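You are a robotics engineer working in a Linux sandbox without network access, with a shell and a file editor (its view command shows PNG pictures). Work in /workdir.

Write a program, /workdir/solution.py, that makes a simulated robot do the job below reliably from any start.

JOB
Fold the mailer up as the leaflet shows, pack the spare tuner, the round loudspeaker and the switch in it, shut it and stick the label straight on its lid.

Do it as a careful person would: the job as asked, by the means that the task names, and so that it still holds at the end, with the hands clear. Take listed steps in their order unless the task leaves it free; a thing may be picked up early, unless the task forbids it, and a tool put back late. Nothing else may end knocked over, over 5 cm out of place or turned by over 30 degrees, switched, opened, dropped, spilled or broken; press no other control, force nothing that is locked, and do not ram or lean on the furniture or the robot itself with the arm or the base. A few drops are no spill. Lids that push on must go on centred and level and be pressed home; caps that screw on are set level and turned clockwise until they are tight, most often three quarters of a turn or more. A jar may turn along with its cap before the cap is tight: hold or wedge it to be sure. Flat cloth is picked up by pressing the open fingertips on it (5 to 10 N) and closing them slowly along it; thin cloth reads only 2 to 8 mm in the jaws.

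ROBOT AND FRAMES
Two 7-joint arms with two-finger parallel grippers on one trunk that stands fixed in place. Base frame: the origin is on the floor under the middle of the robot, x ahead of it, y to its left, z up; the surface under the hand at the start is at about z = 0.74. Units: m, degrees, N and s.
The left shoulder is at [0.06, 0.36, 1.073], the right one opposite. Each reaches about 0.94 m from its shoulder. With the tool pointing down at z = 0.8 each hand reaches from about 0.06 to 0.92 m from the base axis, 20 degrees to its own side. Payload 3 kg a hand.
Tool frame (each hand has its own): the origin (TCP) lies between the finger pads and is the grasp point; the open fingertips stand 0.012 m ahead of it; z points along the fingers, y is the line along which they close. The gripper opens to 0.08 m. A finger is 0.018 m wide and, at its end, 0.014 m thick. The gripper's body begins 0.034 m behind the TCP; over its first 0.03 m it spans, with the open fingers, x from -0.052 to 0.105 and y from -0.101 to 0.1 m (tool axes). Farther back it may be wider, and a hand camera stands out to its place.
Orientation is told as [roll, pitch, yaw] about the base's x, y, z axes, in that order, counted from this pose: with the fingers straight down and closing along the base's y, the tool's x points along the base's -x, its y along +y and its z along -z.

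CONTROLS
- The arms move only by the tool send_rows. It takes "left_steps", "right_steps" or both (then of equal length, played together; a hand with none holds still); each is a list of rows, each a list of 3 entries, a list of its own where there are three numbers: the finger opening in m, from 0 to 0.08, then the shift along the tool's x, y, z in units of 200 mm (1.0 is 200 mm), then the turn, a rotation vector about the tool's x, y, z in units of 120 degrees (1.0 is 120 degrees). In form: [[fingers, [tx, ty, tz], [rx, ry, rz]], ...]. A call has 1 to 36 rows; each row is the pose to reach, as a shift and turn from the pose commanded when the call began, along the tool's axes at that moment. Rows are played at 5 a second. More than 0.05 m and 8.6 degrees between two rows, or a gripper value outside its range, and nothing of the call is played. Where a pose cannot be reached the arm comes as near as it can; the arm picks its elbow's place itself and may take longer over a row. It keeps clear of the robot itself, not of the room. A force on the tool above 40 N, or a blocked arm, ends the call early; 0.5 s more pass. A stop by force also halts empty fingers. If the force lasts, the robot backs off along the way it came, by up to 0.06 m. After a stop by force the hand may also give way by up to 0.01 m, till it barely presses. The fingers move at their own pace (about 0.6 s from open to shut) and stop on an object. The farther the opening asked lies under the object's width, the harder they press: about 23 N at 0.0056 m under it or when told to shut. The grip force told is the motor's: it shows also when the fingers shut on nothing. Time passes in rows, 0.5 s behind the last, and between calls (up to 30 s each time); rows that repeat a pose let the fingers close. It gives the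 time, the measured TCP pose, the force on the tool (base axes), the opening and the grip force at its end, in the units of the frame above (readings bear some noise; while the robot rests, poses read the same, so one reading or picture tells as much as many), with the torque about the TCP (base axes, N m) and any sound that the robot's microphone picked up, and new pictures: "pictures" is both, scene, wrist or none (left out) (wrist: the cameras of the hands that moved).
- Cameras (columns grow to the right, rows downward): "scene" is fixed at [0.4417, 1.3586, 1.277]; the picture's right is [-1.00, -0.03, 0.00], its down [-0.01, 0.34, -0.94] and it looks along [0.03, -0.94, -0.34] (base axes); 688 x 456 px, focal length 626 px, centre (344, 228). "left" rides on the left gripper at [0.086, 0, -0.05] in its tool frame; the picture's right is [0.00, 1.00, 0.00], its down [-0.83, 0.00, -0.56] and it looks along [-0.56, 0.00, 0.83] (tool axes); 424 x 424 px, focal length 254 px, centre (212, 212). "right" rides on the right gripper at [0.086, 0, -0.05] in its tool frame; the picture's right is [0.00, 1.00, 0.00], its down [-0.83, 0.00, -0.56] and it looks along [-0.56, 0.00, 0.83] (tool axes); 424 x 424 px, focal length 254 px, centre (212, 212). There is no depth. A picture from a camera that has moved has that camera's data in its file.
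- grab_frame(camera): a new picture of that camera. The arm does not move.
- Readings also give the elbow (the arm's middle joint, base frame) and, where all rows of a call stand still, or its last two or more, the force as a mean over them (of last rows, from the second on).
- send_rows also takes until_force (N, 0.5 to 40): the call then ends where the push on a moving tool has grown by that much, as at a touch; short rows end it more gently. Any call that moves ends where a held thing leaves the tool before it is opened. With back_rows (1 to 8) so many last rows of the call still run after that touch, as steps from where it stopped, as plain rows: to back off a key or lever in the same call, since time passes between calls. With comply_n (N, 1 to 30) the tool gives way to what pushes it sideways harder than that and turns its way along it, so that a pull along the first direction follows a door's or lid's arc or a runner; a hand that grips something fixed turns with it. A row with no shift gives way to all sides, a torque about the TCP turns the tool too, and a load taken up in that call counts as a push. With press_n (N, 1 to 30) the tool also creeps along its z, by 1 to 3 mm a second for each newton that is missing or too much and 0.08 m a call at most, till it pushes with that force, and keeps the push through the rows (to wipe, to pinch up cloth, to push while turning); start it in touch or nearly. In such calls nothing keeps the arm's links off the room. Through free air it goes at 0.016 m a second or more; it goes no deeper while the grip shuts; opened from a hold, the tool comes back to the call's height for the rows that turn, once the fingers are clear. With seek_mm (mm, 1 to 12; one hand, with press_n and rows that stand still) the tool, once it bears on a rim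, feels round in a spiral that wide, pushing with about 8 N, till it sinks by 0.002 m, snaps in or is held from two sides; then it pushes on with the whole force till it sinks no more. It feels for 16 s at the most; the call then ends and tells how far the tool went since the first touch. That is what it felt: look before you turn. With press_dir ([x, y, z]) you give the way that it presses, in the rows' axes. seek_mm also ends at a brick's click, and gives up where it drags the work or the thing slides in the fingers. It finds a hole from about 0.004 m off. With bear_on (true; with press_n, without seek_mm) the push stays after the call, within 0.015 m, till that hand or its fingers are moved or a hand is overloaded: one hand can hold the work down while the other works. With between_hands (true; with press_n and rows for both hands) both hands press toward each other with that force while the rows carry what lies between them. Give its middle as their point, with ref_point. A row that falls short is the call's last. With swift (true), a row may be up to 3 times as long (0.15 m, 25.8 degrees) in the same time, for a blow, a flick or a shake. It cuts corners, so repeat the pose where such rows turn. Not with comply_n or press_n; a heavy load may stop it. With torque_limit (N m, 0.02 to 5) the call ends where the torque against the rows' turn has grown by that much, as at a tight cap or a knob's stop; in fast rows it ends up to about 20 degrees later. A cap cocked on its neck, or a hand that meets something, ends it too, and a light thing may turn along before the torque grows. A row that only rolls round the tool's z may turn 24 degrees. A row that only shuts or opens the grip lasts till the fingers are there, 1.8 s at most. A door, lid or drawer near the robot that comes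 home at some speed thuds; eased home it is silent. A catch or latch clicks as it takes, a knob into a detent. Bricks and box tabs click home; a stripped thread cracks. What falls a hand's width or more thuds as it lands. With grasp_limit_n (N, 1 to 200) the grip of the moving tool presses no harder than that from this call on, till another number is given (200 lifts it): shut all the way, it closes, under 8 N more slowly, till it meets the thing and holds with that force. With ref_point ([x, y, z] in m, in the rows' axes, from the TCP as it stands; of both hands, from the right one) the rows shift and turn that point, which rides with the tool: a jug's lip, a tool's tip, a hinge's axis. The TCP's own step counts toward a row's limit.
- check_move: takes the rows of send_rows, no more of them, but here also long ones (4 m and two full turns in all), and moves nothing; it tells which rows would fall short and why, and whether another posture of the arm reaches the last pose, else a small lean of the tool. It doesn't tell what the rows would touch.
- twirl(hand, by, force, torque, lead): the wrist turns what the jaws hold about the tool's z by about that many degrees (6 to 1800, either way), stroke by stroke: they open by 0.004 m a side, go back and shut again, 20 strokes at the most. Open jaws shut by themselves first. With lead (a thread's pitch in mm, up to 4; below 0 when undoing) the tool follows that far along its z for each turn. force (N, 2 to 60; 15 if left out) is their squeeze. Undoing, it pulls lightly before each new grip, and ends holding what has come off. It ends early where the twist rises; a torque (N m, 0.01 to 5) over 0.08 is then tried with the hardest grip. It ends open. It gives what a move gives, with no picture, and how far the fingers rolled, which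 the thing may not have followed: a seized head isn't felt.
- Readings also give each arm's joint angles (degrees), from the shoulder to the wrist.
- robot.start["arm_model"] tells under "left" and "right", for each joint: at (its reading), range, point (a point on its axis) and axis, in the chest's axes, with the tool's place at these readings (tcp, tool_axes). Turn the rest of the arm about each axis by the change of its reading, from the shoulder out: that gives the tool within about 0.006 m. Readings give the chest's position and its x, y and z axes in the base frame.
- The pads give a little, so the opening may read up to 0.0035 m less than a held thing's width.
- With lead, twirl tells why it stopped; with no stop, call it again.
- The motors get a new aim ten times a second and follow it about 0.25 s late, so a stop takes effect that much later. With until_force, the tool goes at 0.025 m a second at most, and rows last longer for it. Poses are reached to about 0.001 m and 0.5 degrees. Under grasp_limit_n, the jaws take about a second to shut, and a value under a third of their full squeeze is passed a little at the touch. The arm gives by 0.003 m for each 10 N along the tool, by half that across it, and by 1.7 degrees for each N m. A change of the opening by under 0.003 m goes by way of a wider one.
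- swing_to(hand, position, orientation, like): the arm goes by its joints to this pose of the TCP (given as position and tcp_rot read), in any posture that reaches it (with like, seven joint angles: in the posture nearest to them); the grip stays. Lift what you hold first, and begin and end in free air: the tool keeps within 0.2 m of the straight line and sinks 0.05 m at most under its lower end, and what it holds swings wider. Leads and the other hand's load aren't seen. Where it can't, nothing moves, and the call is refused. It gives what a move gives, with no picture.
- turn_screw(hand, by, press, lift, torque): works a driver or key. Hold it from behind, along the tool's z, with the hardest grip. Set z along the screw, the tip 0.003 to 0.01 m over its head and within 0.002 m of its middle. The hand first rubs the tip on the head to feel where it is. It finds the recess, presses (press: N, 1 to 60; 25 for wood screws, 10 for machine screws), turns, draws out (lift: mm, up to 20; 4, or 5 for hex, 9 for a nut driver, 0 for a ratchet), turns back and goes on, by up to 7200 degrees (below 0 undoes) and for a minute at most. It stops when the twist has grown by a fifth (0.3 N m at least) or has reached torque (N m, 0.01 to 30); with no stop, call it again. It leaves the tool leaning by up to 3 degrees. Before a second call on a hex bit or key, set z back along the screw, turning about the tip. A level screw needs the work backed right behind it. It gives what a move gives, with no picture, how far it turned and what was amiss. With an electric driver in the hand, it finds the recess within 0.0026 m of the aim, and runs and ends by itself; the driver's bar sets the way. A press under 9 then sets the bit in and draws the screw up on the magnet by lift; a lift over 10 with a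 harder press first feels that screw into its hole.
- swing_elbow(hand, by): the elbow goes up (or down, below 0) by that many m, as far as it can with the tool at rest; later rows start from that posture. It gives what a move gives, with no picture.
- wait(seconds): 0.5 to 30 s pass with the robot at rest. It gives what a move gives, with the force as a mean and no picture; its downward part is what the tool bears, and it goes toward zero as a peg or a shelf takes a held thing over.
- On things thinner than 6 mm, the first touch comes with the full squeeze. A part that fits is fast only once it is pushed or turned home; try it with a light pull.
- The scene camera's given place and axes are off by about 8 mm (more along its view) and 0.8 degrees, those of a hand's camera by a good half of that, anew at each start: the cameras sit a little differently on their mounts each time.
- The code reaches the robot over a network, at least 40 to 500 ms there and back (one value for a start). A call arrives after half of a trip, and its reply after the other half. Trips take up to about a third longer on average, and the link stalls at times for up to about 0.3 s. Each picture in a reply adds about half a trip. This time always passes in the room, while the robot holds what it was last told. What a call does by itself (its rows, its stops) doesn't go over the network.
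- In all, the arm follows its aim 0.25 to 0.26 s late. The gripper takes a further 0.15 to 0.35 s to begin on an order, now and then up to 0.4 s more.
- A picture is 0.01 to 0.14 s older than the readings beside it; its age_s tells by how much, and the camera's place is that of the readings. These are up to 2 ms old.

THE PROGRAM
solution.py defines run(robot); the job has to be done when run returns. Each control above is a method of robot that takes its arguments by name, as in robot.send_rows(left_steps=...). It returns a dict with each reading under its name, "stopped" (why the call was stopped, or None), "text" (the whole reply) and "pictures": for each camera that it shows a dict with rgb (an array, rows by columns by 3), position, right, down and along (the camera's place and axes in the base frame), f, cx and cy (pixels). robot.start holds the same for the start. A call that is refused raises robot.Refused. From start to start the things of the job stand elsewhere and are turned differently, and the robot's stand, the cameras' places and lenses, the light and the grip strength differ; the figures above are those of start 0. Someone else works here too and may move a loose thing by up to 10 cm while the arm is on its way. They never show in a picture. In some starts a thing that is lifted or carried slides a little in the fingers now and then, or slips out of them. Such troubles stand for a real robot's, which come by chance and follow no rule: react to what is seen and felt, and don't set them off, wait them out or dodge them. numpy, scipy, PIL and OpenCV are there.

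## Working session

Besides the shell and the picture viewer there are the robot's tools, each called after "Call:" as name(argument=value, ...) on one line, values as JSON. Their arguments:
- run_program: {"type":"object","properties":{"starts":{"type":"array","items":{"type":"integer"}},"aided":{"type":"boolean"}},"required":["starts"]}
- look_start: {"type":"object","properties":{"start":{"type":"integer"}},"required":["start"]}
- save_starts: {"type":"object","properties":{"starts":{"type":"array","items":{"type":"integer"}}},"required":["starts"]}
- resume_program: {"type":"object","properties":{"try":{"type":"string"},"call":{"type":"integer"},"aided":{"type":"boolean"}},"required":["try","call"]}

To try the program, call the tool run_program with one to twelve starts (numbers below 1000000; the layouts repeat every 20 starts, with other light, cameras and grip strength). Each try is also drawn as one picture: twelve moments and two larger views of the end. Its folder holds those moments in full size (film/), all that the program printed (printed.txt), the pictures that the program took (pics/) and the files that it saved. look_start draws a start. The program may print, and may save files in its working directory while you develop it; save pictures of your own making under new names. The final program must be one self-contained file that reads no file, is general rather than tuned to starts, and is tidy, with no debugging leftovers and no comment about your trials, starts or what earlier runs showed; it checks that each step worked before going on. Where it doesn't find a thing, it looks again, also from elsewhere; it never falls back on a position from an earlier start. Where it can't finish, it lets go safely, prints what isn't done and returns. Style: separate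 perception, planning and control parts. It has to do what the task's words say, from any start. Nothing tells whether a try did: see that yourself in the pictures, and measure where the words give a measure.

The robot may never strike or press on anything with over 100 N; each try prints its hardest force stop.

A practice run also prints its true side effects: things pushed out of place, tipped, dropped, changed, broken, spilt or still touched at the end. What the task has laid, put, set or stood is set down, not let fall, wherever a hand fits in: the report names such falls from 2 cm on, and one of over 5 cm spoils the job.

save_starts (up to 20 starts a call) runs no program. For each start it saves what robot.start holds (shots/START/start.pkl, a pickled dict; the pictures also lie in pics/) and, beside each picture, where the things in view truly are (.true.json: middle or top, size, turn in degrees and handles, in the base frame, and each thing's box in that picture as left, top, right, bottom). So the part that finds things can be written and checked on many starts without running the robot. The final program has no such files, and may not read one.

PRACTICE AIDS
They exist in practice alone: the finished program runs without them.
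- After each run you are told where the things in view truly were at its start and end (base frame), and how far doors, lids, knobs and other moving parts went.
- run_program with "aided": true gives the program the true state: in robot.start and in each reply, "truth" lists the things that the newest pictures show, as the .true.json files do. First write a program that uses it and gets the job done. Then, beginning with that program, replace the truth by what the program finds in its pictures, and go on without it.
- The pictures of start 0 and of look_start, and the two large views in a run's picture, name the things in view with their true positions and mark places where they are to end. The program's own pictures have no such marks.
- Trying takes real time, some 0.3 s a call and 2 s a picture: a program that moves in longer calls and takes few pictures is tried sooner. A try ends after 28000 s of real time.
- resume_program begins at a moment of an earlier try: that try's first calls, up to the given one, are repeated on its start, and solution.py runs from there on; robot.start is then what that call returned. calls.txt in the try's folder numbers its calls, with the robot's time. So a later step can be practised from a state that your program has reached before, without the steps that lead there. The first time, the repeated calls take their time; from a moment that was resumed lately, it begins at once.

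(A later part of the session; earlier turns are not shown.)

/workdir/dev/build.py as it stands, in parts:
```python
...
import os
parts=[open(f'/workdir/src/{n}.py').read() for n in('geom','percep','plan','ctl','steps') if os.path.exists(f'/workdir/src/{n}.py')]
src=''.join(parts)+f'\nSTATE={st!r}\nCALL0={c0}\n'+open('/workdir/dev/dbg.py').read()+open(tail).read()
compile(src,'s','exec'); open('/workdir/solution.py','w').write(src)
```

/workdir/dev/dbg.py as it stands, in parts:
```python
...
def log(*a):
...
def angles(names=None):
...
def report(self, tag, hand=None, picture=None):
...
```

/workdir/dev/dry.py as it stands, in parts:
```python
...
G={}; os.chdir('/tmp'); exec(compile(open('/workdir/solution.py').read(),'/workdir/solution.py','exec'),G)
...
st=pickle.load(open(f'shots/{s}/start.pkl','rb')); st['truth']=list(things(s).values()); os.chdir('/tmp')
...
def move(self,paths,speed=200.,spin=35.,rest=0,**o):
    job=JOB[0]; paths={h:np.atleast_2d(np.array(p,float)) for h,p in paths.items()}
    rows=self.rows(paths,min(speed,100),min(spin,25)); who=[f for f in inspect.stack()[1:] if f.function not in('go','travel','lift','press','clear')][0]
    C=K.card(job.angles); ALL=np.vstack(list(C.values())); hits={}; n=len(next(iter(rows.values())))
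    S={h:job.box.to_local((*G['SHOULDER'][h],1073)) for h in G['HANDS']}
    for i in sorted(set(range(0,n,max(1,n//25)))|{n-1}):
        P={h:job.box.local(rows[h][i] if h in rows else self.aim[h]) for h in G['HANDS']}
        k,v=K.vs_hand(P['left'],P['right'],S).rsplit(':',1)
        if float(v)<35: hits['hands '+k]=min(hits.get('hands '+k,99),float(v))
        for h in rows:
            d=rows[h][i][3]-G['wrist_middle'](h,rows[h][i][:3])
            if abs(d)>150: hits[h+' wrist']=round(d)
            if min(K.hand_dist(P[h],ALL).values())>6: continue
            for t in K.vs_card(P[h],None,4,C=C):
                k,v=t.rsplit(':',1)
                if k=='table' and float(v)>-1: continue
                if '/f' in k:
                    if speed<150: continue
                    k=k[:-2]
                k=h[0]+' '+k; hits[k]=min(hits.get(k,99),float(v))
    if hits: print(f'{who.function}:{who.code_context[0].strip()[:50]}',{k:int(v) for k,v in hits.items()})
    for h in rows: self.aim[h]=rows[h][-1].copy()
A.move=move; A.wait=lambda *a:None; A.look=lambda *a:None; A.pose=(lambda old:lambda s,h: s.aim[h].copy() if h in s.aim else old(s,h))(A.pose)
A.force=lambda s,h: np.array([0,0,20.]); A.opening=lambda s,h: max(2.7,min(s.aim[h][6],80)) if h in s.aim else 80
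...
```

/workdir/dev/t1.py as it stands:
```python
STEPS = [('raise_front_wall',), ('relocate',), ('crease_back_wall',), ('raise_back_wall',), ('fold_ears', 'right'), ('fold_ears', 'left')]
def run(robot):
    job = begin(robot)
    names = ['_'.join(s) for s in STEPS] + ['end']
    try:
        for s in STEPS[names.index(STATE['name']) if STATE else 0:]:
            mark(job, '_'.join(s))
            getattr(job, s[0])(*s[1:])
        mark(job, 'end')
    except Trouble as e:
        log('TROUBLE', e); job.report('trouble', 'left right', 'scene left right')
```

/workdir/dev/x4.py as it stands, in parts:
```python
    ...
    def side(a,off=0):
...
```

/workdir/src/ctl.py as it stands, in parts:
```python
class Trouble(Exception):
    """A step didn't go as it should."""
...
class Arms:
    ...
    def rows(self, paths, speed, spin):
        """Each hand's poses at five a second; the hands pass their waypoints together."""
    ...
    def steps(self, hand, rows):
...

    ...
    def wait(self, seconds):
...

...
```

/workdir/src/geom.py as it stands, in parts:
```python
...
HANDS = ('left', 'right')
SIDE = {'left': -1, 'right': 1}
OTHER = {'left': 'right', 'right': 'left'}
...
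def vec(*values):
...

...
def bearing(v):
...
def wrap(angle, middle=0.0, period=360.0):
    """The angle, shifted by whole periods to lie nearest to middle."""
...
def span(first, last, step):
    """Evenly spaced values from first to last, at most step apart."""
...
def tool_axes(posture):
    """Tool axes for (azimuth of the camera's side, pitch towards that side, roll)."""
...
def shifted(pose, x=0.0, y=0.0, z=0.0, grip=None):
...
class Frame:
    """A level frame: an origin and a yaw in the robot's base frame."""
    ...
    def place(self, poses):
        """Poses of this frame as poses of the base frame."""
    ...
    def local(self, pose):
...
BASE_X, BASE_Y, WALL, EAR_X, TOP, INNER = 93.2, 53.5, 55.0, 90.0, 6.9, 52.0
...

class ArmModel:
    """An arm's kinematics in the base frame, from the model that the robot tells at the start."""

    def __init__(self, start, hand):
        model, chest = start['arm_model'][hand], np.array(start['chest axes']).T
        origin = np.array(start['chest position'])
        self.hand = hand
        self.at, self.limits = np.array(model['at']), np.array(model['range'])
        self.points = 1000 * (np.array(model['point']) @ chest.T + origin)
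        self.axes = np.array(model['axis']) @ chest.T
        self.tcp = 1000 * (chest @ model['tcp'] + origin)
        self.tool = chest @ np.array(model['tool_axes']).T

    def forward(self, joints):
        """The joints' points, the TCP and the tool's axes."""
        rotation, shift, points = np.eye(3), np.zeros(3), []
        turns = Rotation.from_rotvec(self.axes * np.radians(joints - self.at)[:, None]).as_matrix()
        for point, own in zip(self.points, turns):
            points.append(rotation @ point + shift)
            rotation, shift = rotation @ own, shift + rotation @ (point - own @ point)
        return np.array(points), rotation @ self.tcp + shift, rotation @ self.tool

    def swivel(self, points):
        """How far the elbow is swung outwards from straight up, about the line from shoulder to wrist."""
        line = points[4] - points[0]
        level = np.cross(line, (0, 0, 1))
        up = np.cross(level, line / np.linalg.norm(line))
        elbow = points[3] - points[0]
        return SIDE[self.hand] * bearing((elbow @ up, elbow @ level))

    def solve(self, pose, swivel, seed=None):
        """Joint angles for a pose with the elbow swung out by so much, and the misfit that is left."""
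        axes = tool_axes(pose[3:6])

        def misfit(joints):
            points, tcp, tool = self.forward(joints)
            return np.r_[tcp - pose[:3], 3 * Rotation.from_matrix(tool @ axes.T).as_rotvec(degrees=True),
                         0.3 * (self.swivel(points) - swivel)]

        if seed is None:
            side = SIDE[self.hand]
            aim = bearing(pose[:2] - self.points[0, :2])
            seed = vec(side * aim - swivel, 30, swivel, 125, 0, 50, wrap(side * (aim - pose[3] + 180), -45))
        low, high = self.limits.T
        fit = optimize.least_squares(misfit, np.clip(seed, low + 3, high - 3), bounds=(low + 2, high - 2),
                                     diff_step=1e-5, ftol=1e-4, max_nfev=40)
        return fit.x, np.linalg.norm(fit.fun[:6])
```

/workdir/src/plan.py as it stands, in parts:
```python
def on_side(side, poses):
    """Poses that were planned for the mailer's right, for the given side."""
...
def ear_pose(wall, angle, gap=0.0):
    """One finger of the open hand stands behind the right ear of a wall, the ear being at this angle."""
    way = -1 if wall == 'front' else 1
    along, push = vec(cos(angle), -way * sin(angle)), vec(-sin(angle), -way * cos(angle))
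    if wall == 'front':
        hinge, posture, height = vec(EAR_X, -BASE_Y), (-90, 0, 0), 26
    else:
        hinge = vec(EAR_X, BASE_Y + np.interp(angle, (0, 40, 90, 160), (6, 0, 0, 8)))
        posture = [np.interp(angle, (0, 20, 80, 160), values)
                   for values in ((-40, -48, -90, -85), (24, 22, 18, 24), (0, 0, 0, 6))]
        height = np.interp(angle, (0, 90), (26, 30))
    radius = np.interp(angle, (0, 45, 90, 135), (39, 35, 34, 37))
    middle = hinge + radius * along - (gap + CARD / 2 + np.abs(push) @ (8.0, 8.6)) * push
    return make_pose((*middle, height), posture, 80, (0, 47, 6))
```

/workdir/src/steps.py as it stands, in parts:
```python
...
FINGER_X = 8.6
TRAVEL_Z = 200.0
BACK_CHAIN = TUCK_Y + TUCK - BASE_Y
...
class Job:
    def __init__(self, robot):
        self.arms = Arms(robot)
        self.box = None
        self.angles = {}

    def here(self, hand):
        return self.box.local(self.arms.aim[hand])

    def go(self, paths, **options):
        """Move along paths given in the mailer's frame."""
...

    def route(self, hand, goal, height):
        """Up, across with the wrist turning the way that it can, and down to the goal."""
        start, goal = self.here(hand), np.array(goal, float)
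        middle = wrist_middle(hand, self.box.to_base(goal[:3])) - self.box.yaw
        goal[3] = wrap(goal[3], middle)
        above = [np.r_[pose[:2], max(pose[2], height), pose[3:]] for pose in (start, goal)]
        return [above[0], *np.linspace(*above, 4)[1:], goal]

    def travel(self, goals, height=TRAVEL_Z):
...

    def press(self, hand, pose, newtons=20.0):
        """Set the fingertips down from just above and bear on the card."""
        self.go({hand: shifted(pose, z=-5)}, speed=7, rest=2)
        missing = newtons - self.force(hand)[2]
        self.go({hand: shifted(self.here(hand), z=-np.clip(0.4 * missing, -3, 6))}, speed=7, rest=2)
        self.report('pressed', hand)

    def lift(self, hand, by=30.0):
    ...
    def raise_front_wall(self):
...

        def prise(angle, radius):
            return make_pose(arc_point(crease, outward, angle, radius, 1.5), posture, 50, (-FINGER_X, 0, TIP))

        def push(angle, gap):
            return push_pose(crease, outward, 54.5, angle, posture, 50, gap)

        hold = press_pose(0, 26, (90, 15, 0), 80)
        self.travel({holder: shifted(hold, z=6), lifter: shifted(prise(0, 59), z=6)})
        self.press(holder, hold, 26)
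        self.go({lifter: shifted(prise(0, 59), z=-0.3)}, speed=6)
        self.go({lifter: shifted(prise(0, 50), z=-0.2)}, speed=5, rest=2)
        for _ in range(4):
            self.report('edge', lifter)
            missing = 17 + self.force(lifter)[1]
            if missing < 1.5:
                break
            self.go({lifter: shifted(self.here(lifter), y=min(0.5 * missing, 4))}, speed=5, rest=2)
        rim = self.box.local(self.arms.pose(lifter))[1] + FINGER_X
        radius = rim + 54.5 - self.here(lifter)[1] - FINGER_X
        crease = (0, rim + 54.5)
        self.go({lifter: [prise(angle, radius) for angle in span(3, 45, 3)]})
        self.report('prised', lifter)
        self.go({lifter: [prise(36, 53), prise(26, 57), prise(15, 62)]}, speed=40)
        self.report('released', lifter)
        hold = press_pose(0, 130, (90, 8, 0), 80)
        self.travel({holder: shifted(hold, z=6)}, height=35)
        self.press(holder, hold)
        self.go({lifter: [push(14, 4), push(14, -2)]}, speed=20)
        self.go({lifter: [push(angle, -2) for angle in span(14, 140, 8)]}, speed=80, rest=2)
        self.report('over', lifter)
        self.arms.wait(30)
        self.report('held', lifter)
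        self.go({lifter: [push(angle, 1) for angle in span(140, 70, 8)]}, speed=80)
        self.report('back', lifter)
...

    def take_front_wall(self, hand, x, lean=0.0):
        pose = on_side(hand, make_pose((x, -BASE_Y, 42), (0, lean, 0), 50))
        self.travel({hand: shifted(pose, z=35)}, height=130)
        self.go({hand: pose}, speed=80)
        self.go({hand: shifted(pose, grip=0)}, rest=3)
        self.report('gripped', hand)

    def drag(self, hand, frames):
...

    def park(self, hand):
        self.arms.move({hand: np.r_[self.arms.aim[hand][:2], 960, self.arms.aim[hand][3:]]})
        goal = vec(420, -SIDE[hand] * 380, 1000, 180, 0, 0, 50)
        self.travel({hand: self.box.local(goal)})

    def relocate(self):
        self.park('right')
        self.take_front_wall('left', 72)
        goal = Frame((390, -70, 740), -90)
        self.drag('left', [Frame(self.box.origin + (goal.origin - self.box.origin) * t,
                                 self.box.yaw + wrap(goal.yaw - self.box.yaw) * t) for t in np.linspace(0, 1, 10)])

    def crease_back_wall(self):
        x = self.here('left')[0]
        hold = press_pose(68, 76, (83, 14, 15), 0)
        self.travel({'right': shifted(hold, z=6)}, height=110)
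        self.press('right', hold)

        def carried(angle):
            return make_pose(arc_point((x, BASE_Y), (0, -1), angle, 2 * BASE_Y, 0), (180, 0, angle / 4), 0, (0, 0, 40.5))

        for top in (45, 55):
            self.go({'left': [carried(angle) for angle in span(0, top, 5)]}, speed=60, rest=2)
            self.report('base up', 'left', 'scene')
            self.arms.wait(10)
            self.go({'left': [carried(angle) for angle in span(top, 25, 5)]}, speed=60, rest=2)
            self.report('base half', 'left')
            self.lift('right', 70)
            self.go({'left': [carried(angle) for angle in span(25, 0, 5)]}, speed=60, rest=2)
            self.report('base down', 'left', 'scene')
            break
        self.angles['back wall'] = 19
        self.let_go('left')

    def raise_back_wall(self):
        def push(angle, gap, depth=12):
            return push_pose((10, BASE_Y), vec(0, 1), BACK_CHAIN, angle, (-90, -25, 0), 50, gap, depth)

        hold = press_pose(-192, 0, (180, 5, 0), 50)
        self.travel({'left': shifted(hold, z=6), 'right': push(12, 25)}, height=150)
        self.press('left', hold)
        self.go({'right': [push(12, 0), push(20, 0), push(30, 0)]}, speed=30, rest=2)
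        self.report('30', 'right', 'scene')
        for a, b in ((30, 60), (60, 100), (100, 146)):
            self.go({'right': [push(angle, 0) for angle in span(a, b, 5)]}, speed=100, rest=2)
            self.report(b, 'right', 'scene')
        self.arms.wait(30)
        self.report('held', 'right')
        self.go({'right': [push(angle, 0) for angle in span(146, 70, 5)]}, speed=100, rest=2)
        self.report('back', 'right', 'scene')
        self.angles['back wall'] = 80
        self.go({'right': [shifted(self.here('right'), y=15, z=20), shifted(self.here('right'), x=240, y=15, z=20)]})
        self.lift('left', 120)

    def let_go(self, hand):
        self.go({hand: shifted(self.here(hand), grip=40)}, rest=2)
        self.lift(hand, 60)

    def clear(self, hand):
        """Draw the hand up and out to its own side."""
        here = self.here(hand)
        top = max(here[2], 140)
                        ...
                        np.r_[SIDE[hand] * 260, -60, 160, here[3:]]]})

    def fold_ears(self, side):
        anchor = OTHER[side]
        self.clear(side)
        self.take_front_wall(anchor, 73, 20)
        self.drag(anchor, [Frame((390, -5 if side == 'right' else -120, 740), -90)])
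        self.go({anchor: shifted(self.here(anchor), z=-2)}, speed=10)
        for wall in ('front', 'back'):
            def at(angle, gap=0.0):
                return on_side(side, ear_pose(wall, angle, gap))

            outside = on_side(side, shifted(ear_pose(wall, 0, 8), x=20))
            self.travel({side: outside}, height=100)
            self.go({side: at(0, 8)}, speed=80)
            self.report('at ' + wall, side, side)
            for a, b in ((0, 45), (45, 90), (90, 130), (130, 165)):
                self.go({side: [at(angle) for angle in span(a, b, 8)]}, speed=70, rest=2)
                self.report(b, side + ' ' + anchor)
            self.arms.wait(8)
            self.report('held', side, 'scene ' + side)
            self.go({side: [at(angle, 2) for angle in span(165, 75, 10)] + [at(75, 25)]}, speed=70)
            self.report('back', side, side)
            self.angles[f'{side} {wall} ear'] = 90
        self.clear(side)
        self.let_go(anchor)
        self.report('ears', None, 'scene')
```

View /workdir/view/m.png

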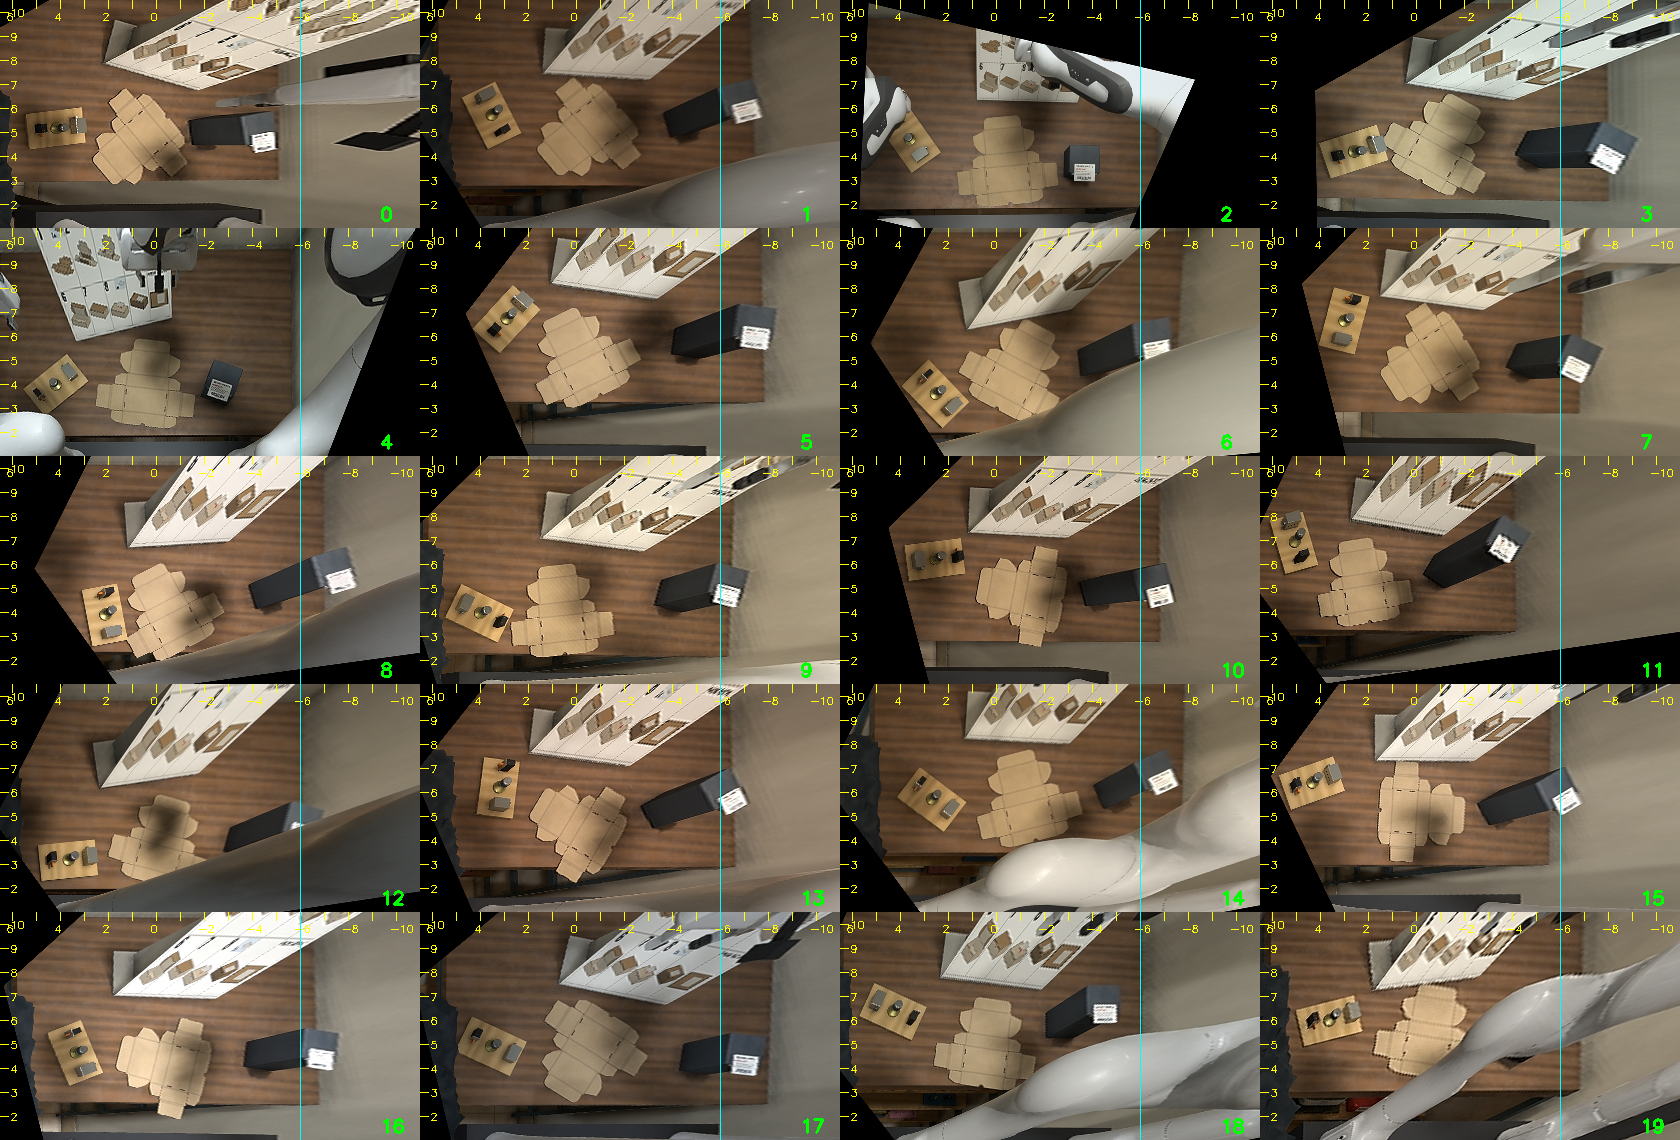

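```bash
cd /workdir; python - <<'EOF'
s=open('src/geom.py').read()
s=s[:s.index('class ArmModel')].rstrip()+'\n'
open('src/geom.py','w').write(s)
s=open('src/plan.py').read()
s='''

class ArmModel:
    """An arm's kinematics in the base frame, from the model that the robot tells at the start."""

    def __init__(self, start, hand):
        model, chest = start['arm_model'][hand], np.array(start['chest axes']).T
        origin = np.array(start['chest position'])
        self.hand = hand
        self.at, self.limits = np.array(model['at']), np.array(model['range'])
        self.points = 1000 * (np.array(model['point']) @ chest.T + origin)
        self.axes = np.array(model['axis']) @ chest.T
        self.tcp = 1000 * (chest @ model['tcp'] + origin)
        self.tool = chest @ np.array(model['tool_axes']).T

    def forward(self, joints):
        """For rows of joint angles: the joints' points with the TCP behind them, their axes, the tool's axes."""
        count = len(joints)
        rotation, shift, points, axes = np.tile(np.eye(3), (count, 1, 1)), np.zeros((count, 3)), [], []
        for k, (point, axis) in enumerate(zip(self.points, self.axes)):
            own = Rotation.from_rotvec(np.outer(np.radians(joints[:, k] - self.at[k]), axis)).as_matrix()
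            points.append(rotation @ point + shift)
            axes.append(rotation @ axis)
            rotation = rotation @ own
            shift = points[-1] - rotation @ point
        return np.stack(points + [rotation @ self.tcp + shift], 1), np.stack(axes, 1), rotation @ self.tool

    def approach(self, joints, pose, rounds):
        """Move by the least joint motion towards a pose, as the robot does; also gives points, Jacobians, misfits."""
        for _ in range(rounds):
            points, axes, tool = self.forward(joints)
            jacobian = np.concatenate([np.cross(axes, points[:, 7:] - points[:, :7]) / 1000, axes], 2)
            error = np.c_[(pose[:3] - points[:, 7]) / 1000,
                          Rotation.from_matrix(tool_axes(pose[3:6]) @ tool.transpose(0, 2, 1)).as_rotvec()]
            square = jacobian.transpose(0, 2, 1) @ jacobian + 1e-4 * np.eye(6)
            step = np.degrees(jacobian @ np.linalg.solve(square, error[..., None]))[..., 0]
            joints = joints + step / np.maximum(1, np.abs(step).max(1, keepdims=True) / 30)
        return joints, points, jacobian, np.linalg.norm(error, axis=1)

    def strain(self, joints, points, jacobian, misfit, other, wall_y):
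        """How near each posture is to joint limits, singular poses, the other arm and the wall on the right."""
        margin = np.minimum(joints - self.limits[:, 0], self.limits[:, 1] - joints).min(1)
        weakest = np.linalg.svd(jacobian, compute_uv=False)[:, -1]
        apart = np.linalg.norm(outline_points(points)[:, :, None] - other, axis=3).min((1, 2))
        return np.c_[np.exp(np.minimum(9, (12 - margin) / 6)), np.exp((0.05 - weakest) / 0.025),
                     np.exp((150 - apart) / 30), np.exp((wall_y + 130 - points[:, 2:7, 1].min(1)) / 20),
                     np.exp((1130 - points[:, 3, 2]) / 40), np.abs(joints[:, 2]) / 400, 200 * misfit]

    def best_posture(self, poses, other, wall_y):
        """The joint angles at the first pose from which the arm follows all the poses most easily, and that strain."""
        random = np.random.default_rng(0)
        heading = SIDE[self.hand] * bearing(poses[0][:2] - self.points[0, :2])
        swivel = random.uniform(-50, 90, 90)
        seeds = np.c_[heading - swivel, random.uniform(-10, 45, 90), swivel, np.full(90, 130),
                      random.uniform(-140, 140, 90), random.uniform(-15, 80, 90), random.uniform(-200, 110, 90)]
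        joints = start = wrap(self.approach(seeds, poses[0], 25)[0], self.limits.mean(1))
        worst = 0
        for pose in poses:
            state = self.approach(joints, pose, 3)
            joints, worst = state[0], np.maximum(worst, self.strain(*state, other, wall_y))
        best = worst.sum(1).argmin()
        self.worst = worst[best]
        return start[best], worst[best].sum()


def outline_points(points):
    """Points along the forearm, the wrist and the hand."""
    return np.concatenate([np.linspace(points[:, a], points[:, b], 4, axis=1) for a, b in ((3, 4), (4, 6), (6, 7))], 1)


def dense(poses, step=35.0, angle=12.0):
    """The path with poses put in between, each azimuth reached the short way round."""
    out = [np.array(poses[0], float)]
    for pose in poses[1:]:
        pose = np.r_[pose[:3], wrap(pose[3], out[-1][3]), pose[4:]]
        change = pose - out[-1]
        count = int(np.ceil(max(np.linalg.norm(change[:3]) / step, np.linalg.norm(change[3:6]) / angle, 1e-6)))
        out.extend(np.linspace(out[-1], pose, count + 1)[1:])
    return np.array(out)


def raised(pose, height):
    return np.r_[pose[:2], max(pose[2], height), pose[3:]]
'''+s
open('src/plan.py','w').write(s)
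s=open('src/steps.py').read()
a=s.index("    def route("); b=s.index("    def press(")
s=s[:a]+'''    def best_posture(self, hand, poses):
        other = OTHER[hand]
        beside = outline_points(self.models[other].forward(self.arms.joints(other)[None])[0])[0]
        return self.models[hand].best_posture(dense(poses), beside, self.wall_y)

    def enter(self, hand, path, then=()):
        """Come down on the path's first pose from high above, in a posture that can follow all of the path."""
        above = raised(path[0], HIGH)
        self.go({hand: shifted(raised(self.here(hand), HIGH))})
        joints, strain = self.best_posture(hand, [*self.box.place([above, *path]), *then])
        self.planned(hand, joints, strain)
        stopped = self.arms.swing(hand, self.box.place(above), joints)
        if stopped:
            raise Trouble(stopped)
        self.go({hand: [shifted(raised(path[0], path[0][2] + 25)), path[0]]})

    def hop(self, hand, goal, height):
        self.go({hand: [raised(self.here(hand), height), raised(goal, height), goal]})

    def park(self, hand):
        """Draw the hand straight up, then out to its own side."""
        top = raised(self.here(hand), HIGH)
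        self.go({hand: top})
        goal = self.box.local(vec(400, self.box.origin[1] * 0.4 - SIDE[hand] * 300, 740 + HIGH, 180, 0, 0, top[6]))
        joints, strain = self.best_posture(hand, self.box.place([goal]))
        self.arms.swing(hand, self.box.place(goal), joints)

'''+s[b:]
s=s.replace("TRAVEL_Z = 200.0","HIGH = 285.0")
s=s.replace("        self.angles = {}\n","        self.angles = {}\n        self.models = {hand: ArmModel(robot.start, hand) for hand in HANDS}\n        self.wall_y = -670\n")
s=s.replace("""        self.travel({holder: shifted(hold, z=6), lifter: shifted(prise(0, 59), z=6)})
""","""        self.park(lifter)
        self.enter(holder, [shifted(hold, z=6), shifted(hold, y=104)])
        self.enter(lifter, [shifted(prise(0, 59), z=6), *[push(angle, 0) for angle in (45, 90, 140)]])
""")
s=s.replace("self.travel({holder: shifted(hold, z=6)}, height=35)","self.hop(holder, shifted(hold, z=6), 35)")
s=s.replace("""    def take_front_wall(self, hand, x, lean=0.0):""","""    def take_front_wall(self, hand, x, lean=0.0, frames=()):""")
s=s.replace("""        self.travel({hand: shifted(pose, z=35)}, height=130)
""","""        self.enter(hand, [shifted(pose, z=35), pose], [frame.place(pose) for frame in frames])
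""")
a=s.index("    def park(self, hand):\n        self.arms.move"); b=s.index("    def crease_back_wall")
s=s[:a]+'''    def relocate(self):
        self.park('right')
        goal = Frame((390, -70, 740), -90)
        frames = [Frame(self.box.origin + (goal.origin - self.box.origin) * t,
                        self.box.yaw + wrap(goal.yaw - self.box.yaw) * t) for t in np.linspace(0, 1, 10)]
        self.take_front_wall('left', 72, 0, frames)
        self.drag('left', frames)

'''+s[b:]
s=s.replace("self.travel({'right': shifted(hold, z=6)}, height=110)","self.enter('right', [shifted(hold, z=6)])")
s=s.replace("""        self.travel({'left': shifted(hold, z=6), 'right': push(12, 25)}, height=150)
""","""        self.enter('left', [shifted(hold, z=6)])
        self.enter('right', [push(12, 25), *[push(angle, 0) for angle in span(12, 146, 20)]])
""")
s=s.replace("""        self.go({'right': [shifted(self.here('right'), y=15, z=20), shifted(self.here('right'), x=240, y=15, z=20)]})
        self.lift('left', 120)
""","""        self.go({'right': shifted(self.here('right'), y=15, z=20)})
        self.park('right')
""")
a=s.index("    def clear(self, hand):")
s=s[:a]+'''    def fold_ears(self, side):
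        anchor = OTHER[side]
        self.park(side)
        frames = [Frame((440, -5 if side == 'right' else -120, 740), -90)]
        self.take_front_wall(anchor, 73, 12, frames)
        self.drag(anchor, frames)
        self.go({anchor: shifted(self.here(anchor), z=-2)}, speed=10)
        for wall in ('front', 'back'):
            def at(angle, gap=0.0):
                return on_side(side, ear_pose(wall, angle, gap))

            start = at(0, 16 if wall == 'back' else 10)
            outside = shifted(start, x=SIDE[side] * (35 if wall == 'back' else 0), z=45)
            self.enter(side, [outside, start, *[at(angle) for angle in span(0, 160, 20)]])
            self.go({side: [shifted(outside, z=-45), start]}, speed=80)
            self.report('at ' + wall, side, side)
            for a, b in ((0, 45), (45, 90), (90, 130), (130, 160)):
                self.go({side: [at(angle) for angle in span(a, b, 8)]}, speed=70, rest=2)
                self.report(b, side + ' ' + anchor)
            self.arms.wait(8)
            self.report('held', side, 'scene ' + side)
            self.go({side: [at(angle, 2) for angle in span(160, 75, 10)] + [at(75, 25)]}, speed=70)
            self.report('back', side, side)
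            self.angles[f'{side} {wall} ear'] = 90
        self.let_go(anchor)
        self.report('ears', None, 'scene')
'''
s=s.replace("        self.go({hand: shifted(self.here(hand), grip=40)}, rest=2)\n        self.lift(hand, 60)","        self.go({hand: shifted(self.here(hand), grip=40)}, rest=2)\n        self.go({hand: shifted(self.here(hand), y=-8, z=60)})")
open('src/steps.py','w').write(s)
s=open('dev/dbg.py').read()
s+='''def planned(self, hand, joints, strain): log('   posture', hand, joints.round(), 'strain %.1f' % strain, self.models[hand].worst)
Job.planned = planned
'''
open('dev/dbg.py','w').write(s)
s=open('dev/dry.py').read()
s=s.replace("    for h in rows: self.aim[h]=rows[h][-1].copy()\n","""    for h in rows:
        q=Q[h][None]; m=job.models[h]
        for p in rows[h][::2]+rows[h][-1:]:
            q,pts,J,e=m.approach(q,p,2); mg=np.minimum(q-m.limits[:,0],m.limits[:,1]-q).min()
            if mg<3: print('   JOINT LIMIT',who.function,h,q.round()); break
        Q[h]=q[0]; self.aim[h]=rows[h][-1].copy()
Q={h:np.array(st[h+'_joint angles']) for h in G['HANDS']}
def swing(self,h,p,q): Q[h]=q; self.aim[h]=np.r_[p[:6],self.aim[h][6]]
A.swing=swing; A.joints=lambda s,h:Q[h]; G['log']=print
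""").replace("'lift','press','clear'","'lift','press','clear','enter','hop','park'").replace("if k=='table' and float(v)>-1","if k=='table' and float(v)>-5")
open('dev/dry.py','w').write(s)
EOF
python dev/build.py dev/t1.py; export OMP_NUM_THREADS=1; time python dev/dry.py
```

```text
== raise_front_wall
   posture left [ 50.   4.  -5. 123.  18.  47. -71.] strain 0.1 [0. 0. 0. 0. 0. 0. 0.]
   posture right [-43. -56.  60. 150.  48.  74. -91.] strain 20.0 [ 0.3  0.1 19.3  0.   0.   0.3  0. ]
raise_front_wall:self.enter(lifter, [shifted(prise(0, 59), z=6), *[ {'right wrist': -352}
raise_front_wall:self.go({lifter: shifted(prise(0, 59), z=-0.3)}, s {'right wrist': -352}
raise_front_wall:self.go({lifter: shifted(prise(0, 50), z=-0.2)}, s {'right wrist': -354}
raise_front_wall:self.go({lifter: shifted(self.here(lifter), y=min( {'right wrist': -354}
raise_front_wall:self.go({lifter: shifted(self.here(lifter), y=min( {'right wrist': -354}
raise_front_wall:self.go({lifter: shifted(self.here(lifter), y=min( {'right wrist': -355}
raise_front_wall:self.go({lifter: shifted(self.here(lifter), y=min( {'right wrist': -355, 'hands R:xbox': 32}
raise_front_wall:self.go({lifter: [prise(angle, radius) for angle i {'hands R:xbox': 32, 'right wrist': -357, 'r front wall/f': 0, 'hands L:xbox': 25}
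raise_front_wall:self.go({lifter: [prise(36, 53), prise(26, 57), pr {'hands L:xbox': 26, 'right wrist': -355}
raise_front_wall:self.go({lifter: [push(14, 4), push(14, -2)]}, spe {'right wrist': -356}
raise_front_wall:self.go({lifter: [push(angle, -2) for angle in spa {'right wrist': -364}
raise_front_wall:self.go({lifter: [push(angle, 1) for angle in span {'right wrist': -359}
raise_front_wall:self.go({lifter: shifted(self.here(lifter), z=70), {'right wrist': -359, 'r front wall/f': -2}
== relocate
relocate:self.park('right') {'right wrist': -359}
   posture left [ 67.   7.  -8. 117.   1.  56.  44.] strain 0.4 [0.1 0.  0.3 0.  0.  0.  0. ]
take_front_wall:self.enter(hand, [shifted(pose, z=35), pose], [fra {'hands L:palm2': 25}
take_front_wall:self.go({hand: shifted(pose, grip=0)}, rest=3) {'l front wall/f': -7}
== crease_back_wall
   posture right [   5.   -9.   16.  135.   26.   61. -164.] strain 0.3 [0.  0.  0.2 0.  0.  0.  0. ]
crease_back_wall:self.enter('right', [shifted(hold, z=6)]) {'right wrist': -260}
crease_back_wall:self.press('right', hold) {'right wrist': -260}
crease_back_wall:self.press('right', hold) {'right wrist': -260}
crease_back_wall:self.lift('right', 70) {'right wrist': -260, 'hands L:palm2': 34}
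crease_back_wall:self.go({'left': [carried(angle) for angle in span {'hands L:palm2': 34}
== raise_back_wall
   posture left [ 25. -23.   9. 150.  10.  50. -63.] strain 0.5 [0.4 0.  0.  0.  0.  0.  0. ]
raise_back_wall:self.enter('right', [push(12, 25), *[push(angle, 0 {'right wrist': -260}
   posture right [ 24.  46.  -5.  54.  12. 103.  20.] strain 1.4 [0.1 0.5 0.1 0.  0.6 0.  0. ]
raise_back_wall:self.enter('right', [push(12, 25), *[push(angle, 0 {'right wrist': -429}
raise_back_wall:self.go({'right': [push(12, 0), push(20, 0), push( {'right wrist': -431}
raise_back_wall:self.go({'right': [push(angle, 0) for angle in spa {'right wrist': -434}
raise_back_wall:self.go({'right': [push(angle, 0) for angle in spa {'right wrist': -443}
raise_back_wall:self.go({'right': [push(angle, 0) for angle in spa {'right wrist': -455}
raise_back_wall:self.go({'right': [push(angle, 0) for angle in spa {'right wrist': -436}
raise_back_wall:self.go({'right': shifted(self.here('right'), y=15 {'right wrist': -435}
raise_back_wall:self.park('right') {'right wrist': -435}
== fold_ears_right
   posture left [ 33. -18.  18. 147.  19.  43. -53.] strain 0.3 [0.2 0.1 0.  0.  0.  0.1 0. ]
take_front_wall:self.go({hand: shifted(pose, grip=0)}, rest=3) {'l front wall/f': -8, 'l left front ear/f': 4}
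drag:stopped = self.arms.move({hand: [frame.place(held) {'l lid/palm': 2, 'l left lid wing/palm': -13, 'l left lid wing/palm2': -10}
   posture right [ 144.   64. -120.  152.   52.   80.  -12.] strain 1.4 [0.5 0.  0.4 0.  0.2 0.3 0. ]
fold_ears:self.enter(side, [outside, start, *[at(angle) for  {'right wrist': -435}
fold_ears:self.go({side: [shifted(outside, z=-45), start]},  {'right wrist': -435}
fold_ears:self.go({side: [at(angle) for angle in span(a, b,  {'right wrist': -433}
fold_ears:self.go({side: [at(angle) for angle in span(a, b,  {'right wrist': -435}
fold_ears:self.go({side: [at(angle) for angle in span(a, b,  {'right wrist': -438}
fold_ears:self.go({side: [at(angle) for angle in span(a, b,  {'right wrist': -440, 'hands L:xbox': 34}
fold_ears:self.go({side: [at(angle, 2) for angle in span(160 {'hands L:xbox': 34, 'right wrist': -431}
fold_ears:self.enter(side, [outside, start, *[at(angle) for  {'right wrist': -431}
   posture right [-72. -54.  77. 135.  80.  69. -85.] strain 1.1 [0.  0.  0.5 0.  0.3 0.3 0. ]
fold_ears:self.enter(side, [outside, start, *[at(angle) for  {'right wrist': -373}
fold_ears:self.go({side: [shifted(outside, z=-45), start]},  {'right wrist': -376, 'r right lid wing/palm2': -2}
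fold_ears:self.go({side: [at(angle) for angle in span(a, b,  {'right wrist': -404, 'r right lid wing/palm2': 3, 'r right lid wing/palm3': 2}
fold_ears:self.go({side: [at(angle) for angle in span(a, b,  {'right wrist': -432}
fold_ears:self.go({side: [at(angle) for angle in span(a, b,  {'right wrist': -432}
fold_ears:self.go({side: [at(angle) for angle in span(a, b,  {'right wrist': -431, 'r right lid wing/xbox': -1, 'hands R:palm2': 33, 'r front wall/cam': 1, 'r lid/xbox': 0, 'r right front ear/cam': 1}
fold_ears:self.go({side: [at(angle, 2) for angle in span(160 {'hands R:palm2': 33, 'right wrist': -424, 'r front wall/cam': 2, 'r lid/xbox': 2, 'r right front ear/cam': 1, 'r right lid wing/xbox': 1}
== fold_ears_left
take_front_wall:self.enter(hand, [shifted(pose, z=35), pose], [fra {'right wrist': -424}
   posture right [-35. -53.  65. 144.  62.  74. -95.] strain 0.6 [0.3 0.  0.  0.  0.1 0.3 0. ]
take_front_wall:self.enter(hand, [shifted(pose, z=35), pose], [fra {'right wrist': -356}
take_front_wall:self.go({hand: pose}, speed=80) {'right wrist': -356}
take_front_wall:self.go({hand: shifted(pose, grip=0)}, rest=3) {'right wrist': -356, 'r front wall/f': -8, 'r right front ear/f': 3}
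drag:stopped = self.arms.move({hand: [frame.place(held) {'right wrist': -342}
fold_ears:self.go({anchor: shifted(self.here(anchor), z=-2)} {'right wrist': -342}
   posture left [ 45. -17.   0. 144.   0.  53.  45.] strain 0.5 [0.1 0.  0.4 0.  0.  0.  0. ]
fold_ears:self.go({side: [at(angle) for angle in span(a, b,  {'hands L:palm2': 34}
fold_ears:self.go({side: [at(angle, 2) for angle in span(160 {'hands L:palm2': 34}
   posture left [ -7.  -0.  36. 134.  20.  25. -37.] strain 0.8 [0.2 0.1 0.3 0.  0.  0.1 0. ]
fold_ears:self.go({side: [shifted(outside, z=-45), start]},  {'l left lid wing/palm2': -2}
fold_ears:self.go({side: [at(angle) for angle in span(a, b,  {'l left lid wing/palm2': 3, 'l left lid wing/palm3': 2}
fold_ears:self.go({side: [at(angle) for angle in span(a, b,  {'l left lid wing/xbox': -1, 'hands L:palm2': 33, 'l front wall/cam': 1, 'l lid/xbox': 0, 'l left front ear/cam': 1}
fold_ears:self.go({side: [at(angle, 2) for angle in span(160 {'hands L:palm2': 33, 'l front wall/cam': 2, 'l lid/xbox': 2, 'l left front ear/cam': 1, 'l left lid wing/xbox': 1}
let_go:self.go({hand: shifted(self.here(hand), grip=40)}, {'right wrist': -342, 'r right front ear/f': 3}
let_go:self.go({hand: shifted(self.here(hand), y=-8, z=60 {'right wrist': -343}
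== end
real	0m17.314s
user	0m16.961s
sys	0m0.223s
```

```bash
cd /workdir; python - <<'EOF'
s=open('src/plan.py').read()
s=s.replace("""np.exp((1130 - points[:, 3, 2]) / 40), np.abs(joints[:, 2]) / 400, 200 * misfit]""","""np.exp((1130 - points[:, 3, 2]) / 40), np.exp((170 + SIDE[self.hand] * points[:, 3, 1]) / 40),
                     np.abs(joints[:, 2]) / 400, 200 * misfit]""").replace("np.minimum(9, (12 - margin) / 6)","np.minimum(9, (9 - margin) / 5)")
s=s.replace("((-40, -48, -90, -85)","((-32, -45, -90, -85)")
open('src/plan.py','w').write(s)
s=open('dev/dry.py').read()
s=s.replace("            if abs(d)>150: hits[h+' wrist']=round(d)\n","").replace("            if min(K.hand_dist","            if who.function=='drag' or min(K.hand_dist")
s=s.replace("if speed<150: continue","if speed<150 or who.code_context[0].count('grip='): continue").replace("float(v)<35","float(v)<30")
open('dev/dry.py','w').write(s)
s=open('src/steps.py').read()
s=s.replace("Frame((440, -5 if","Frame((505, -5 if").replace("self.take_front_wall(anchor, 73, 12, frames)","self.take_front_wall(anchor, 72, 15, frames)")
s=s.replace("*[push(angle, 0) for angle in (45, 90, 140)]])","push(45, 0)])")
s=s.replace("""        self.hop(holder, shifted(hold, z=6), 35)
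        self.press(holder, hold)
""","""        self.hop(holder, shifted(hold, z=6), 35)
        self.press(holder, hold)
        crease = (0, -BASE_Y)
        self.enter(lifter, [push(14, 8), *[push(angle, 0) for angle in (45, 90, 140)]])
""")
s=s.replace("        self.park('right')\n        goal = Frame","        self.park('left')\n        self.park('right')\n        goal = Frame")
open('src/steps.py','w').write(s)
EOF
python dev/build.py dev/t1.py; export OMP_NUM_THREADS=1; time python dev/dry.py;  python dev/build.py dev/t1.py 25 fold_ears_right
```

```text
== raise_front_wall
   posture left [  8.   5.  38. 123.  14.  46. -68.] strain 0.3 [0.  0.  0.  0.  0.  0.2 0.1 0. ]
   posture right [ 23. -27.  -0. 153.  -0.  54. -52.] strain 2.3 [0.4 0.  1.8 0.  0.  0.1 0.  0. ]
raise_front_wall:self.go({lifter: [prise(angle, radius) for angle i {'r front wall/f': 0, 'hands L:xbox': 25}
raise_front_wall:self.go({lifter: [prise(36, 53), prise(26, 57), pr {'hands L:xbox': 26}
   posture right [ 21. -28.   2. 154.   1.  54. -54.] strain 1.2 [0.5 0.  0.6 0.  0.  0.1 0.  0. ]
== relocate
   posture left [-15.  35.  84. 115. -38.  66.  71.] strain 0.6 [0.  0.  0.1 0.  0.1 0.1 0.2 0. ]
take_front_wall:self.enter(hand, [shifted(pose, z=35), pose], [fra {'hands L:palm2': 25}
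== crease_back_wall
   posture right [   5.   -9.   16.  135.   26.   61. -164.] strain 0.3 [0.  0.  0.2 0.  0.  0.  0.  0. ]
== raise_back_wall
   posture left [ 25. -23.   9. 150.  10.  50. -63.] strain 0.4 [0.2 0.  0.  0.  0.  0.1 0.  0. ]
   posture right [ 18.  46.   6.  54.   6. 103.  23.] strain 1.4 [0.  0.5 0.1 0.  0.6 0.1 0.  0. ]
== fold_ears_right
   posture left [-58.  52. 110. 145. -52.  55.  -3.] strain 0.5 [0.  0.1 0.  0.  0.1 0.  0.3 0. ]
   posture right [ 20. -20.   6. 147.   2.  53.  24.] strain 0.6 [0.1 0.  0.4 0.  0.  0.1 0.  0. ]
   posture right [-67.  27.  83. 127. -18.  34. -33.] strain 2.2 [0.1 0.1 0.2 0.1 0.1 1.4 0.2 0. ]
fold_ears:self.go({side: [shifted(outside, z=-45), start]},  {'r right lid wing/palm2': 0}
fold_ears:self.go({side: [at(angle) for angle in span(a, b,  {'r right lid wing/palm2': 4, 'r right lid wing/palm3': 1}
fold_ears:self.go({side: [at(angle) for angle in span(a, b,  {'r right lid wing/xbox': -1, 'r front wall/cam': 1, 'r lid/xbox': 0, 'r right front ear/cam': 1}
fold_ears:self.go({side: [at(angle, 2) for angle in span(160 {'r front wall/cam': 2, 'r lid/xbox': 2, 'r right front ear/cam': 1, 'r right lid wing/xbox': 1}
== fold_ears_left
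   posture right [ 11. -12.  21. 140.  24.  45. -74.] strain 0.2 [0.1 0.  0.  0.  0.  0.1 0.1 0. ]
   posture left [  8. -10.  30. 135.   6.  53.  35.] strain 0.6 [0.  0.  0.4 0.  0.  0.1 0.1 0. ]
   posture left [-47.  40.  78. 117. -41.  38.  -7.] strain 1.0 [0.1 0.1 0.2 0.  0.2 0.1 0.2 0. ]
fold_ears:self.go({side: [shifted(outside, z=-45), start]},  {'l left lid wing/palm2': 0}
fold_ears:self.go({side: [at(angle) for angle in span(a, b,  {'l left lid wing/palm2': 4, 'l left lid wing/palm3': 1}
fold_ears:self.go({side: [at(angle) for angle in span(a, b,  {'l left lid wing/xbox': -1, 'l front wall/cam': 1, 'l lid/xbox': 0, 'l left front ear/cam': 1}
fold_ears:self.go({side: [at(angle, 2) for angle in span(160 {'l front wall/cam': 2, 'l lid/xbox': 2, 'l left front ear/cam': 1, 'l left lid wing/xbox': 1}
== end
resume runs/025_start16 52
real	0m17.771s
user	0m17.623s
sys	0m0.092s
```

Call:
resume_program(try="runs/025_start16", call=52, aided=true)

```text
start 16: the program ran to its end; ended at 354 s after 80 calls; force stops 0; side effects: none; picture: runs/030_start16/film.png
truly, at the start (base frame, m): mailer middle [0.436, -0.097, 0.741], turned -15.0 degrees; spare tuner middle [0.423, 0.311, 0.753], turned -158.0 degrees; mailer inside top [0.437, -0.093, 0.743], turned -15.0 degrees; round loudspeaker middle [0.495, 0.346, 0.757], turned 112.0 degrees; switch middle [0.569, 0.377, 0.755], turned 112.0 degrees; label middle [0.436, -0.42, 0.815], turned -99.0 degrees; mailer right outer wall middle [0.553, -0.127, 0.741], turned to -0.0 degrees (shut 90.0, open 0.0); mailer right wall top middle [0.583, -0.135, 0.741], turned to 0.0 degrees (shut 90.0, open 0.0); mailer right front ear middle [0.525, -0.203, 0.741], turned to -0.0 degrees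 (shut 90.0, open 0.0); mailer right inner wall middle [0.612, -0.143, 0.741], turned to 0.0 degrees (shut 90.0, open 0.0); mailer right back ear middle [0.566, -0.048, 0.741], turned to 0.0 degrees (shut 90.0, open 0.0); mailer front wall middle [0.415, -0.175, 0.741], turned to 0.0 degrees (shut 90.0, open 0.0); mailer back wall middle [0.456, -0.018, 0.741], turned to -0.0 degrees (shut 90.0, open 0.0); order board middle [0.495, 0.346, 0.743], turned 112.0 degrees; mailer right lid wing middle [0.575, 0.033, 0.741], turned to 0.0 degrees (shut 90.0, open 0.0); mailer tuck flap middle [0.496, 0.132, 0.741], turned to -0.0 degrees (shut 90.0, open 0.0)
truly, at the end (base frame, m): mailer middle [0.506, -0.119, 0.741], turned -90.0 degrees; spare tuner middle [0.423, 0.311, 0.753], turned -158.0 degrees; mailer inside top [0.51, -0.119, 0.743], turned -90.0 degrees; round loudspeaker middle [0.495, 0.346, 0.757], turned 112.0 degrees; switch middle [0.569, 0.377, 0.755], turned 112.0 degrees; mailer left inner wall middle [0.507, 0.063, 0.742], turned to 0.0 degrees (shut 90.0, open 0.0); mailer left wall top middle [0.507, 0.033, 0.742], turned to -0.1 degrees (shut 90.0, open 0.0); mailer left outer wall middle [0.506, 0.002, 0.742], turned to 0.1 degrees (shut 90.0, open 0.0); mailer right front ear middle [0.472, -0.207, 0.77], turned to 94.4 degrees (shut 90.0, open 0.0); mailer left back ear middle [0.547, -0.031, 0.774], turned to 94.0 degrees (shut 90.0, open 0.0); mailer front wall middle [0.449, -0.119, 0.769], turned to 82.8 degrees (shut 90.0, open 0.0); mailer left front ear middle [0.473, -0.032, 0.77], turned to 97.3 degrees (shut 90.0, open 0.0); mailer left lid wing middle [0.596, -0.018, 0.843], turned to 0.1 degrees (shut 90.0, open 0.0); mailer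 right back ear middle [0.546, -0.207, 0.774], turned to 95.5 degrees (shut 90.0, open 0.0); mailer right outer wall middle [0.506, -0.24, 0.742], turned to 0.1 degrees (shut 90.0, open 0.0); mailer right wall top middle [0.506, -0.271, 0.742], turned to -0.0 degrees (shut 90.0, open 0.0)
truly, parts that move: mailer right outer wall turns from 90 (shut) to 0 (open) degrees: -0 at the start, -0 to 0.1 on the way, 0.1 at the end; mailer right wall top turns from 90 (shut) to 0 (open) degrees: 0 at the start, 0 to 0 on the way, -0 at the end; mailer right front ear turns from 90 (shut) to 0 (open) degrees: -0 at the start, -0.9 to 162.8 on the way, 94.4 at the end; mailer right inner wall turns from 90 (shut) to 0 (open) degrees: 0 at the start, 0 to 0 on the way, -0 at the end; mailer right back ear turns from 90 (shut) to 0 (open) degrees: 0 at the start, -1.2 to 160.9 on the way, 95.5 at the end; mailer front wall turns from 90 (shut) to 0 (open) degrees: 0 at the start, 0 to 90.1 on the way, 82.8 at the end; mailer back wall turns from 90 (shut) to 0 (open) degrees: -0 at the start, -0 to 92.3 on the way, 70.7 at the end; mailer right lid wing turns from 90 (shut) to 0 (open) degrees: 0 at the start, 0 to 1 on the way, 0.9 at the end
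```

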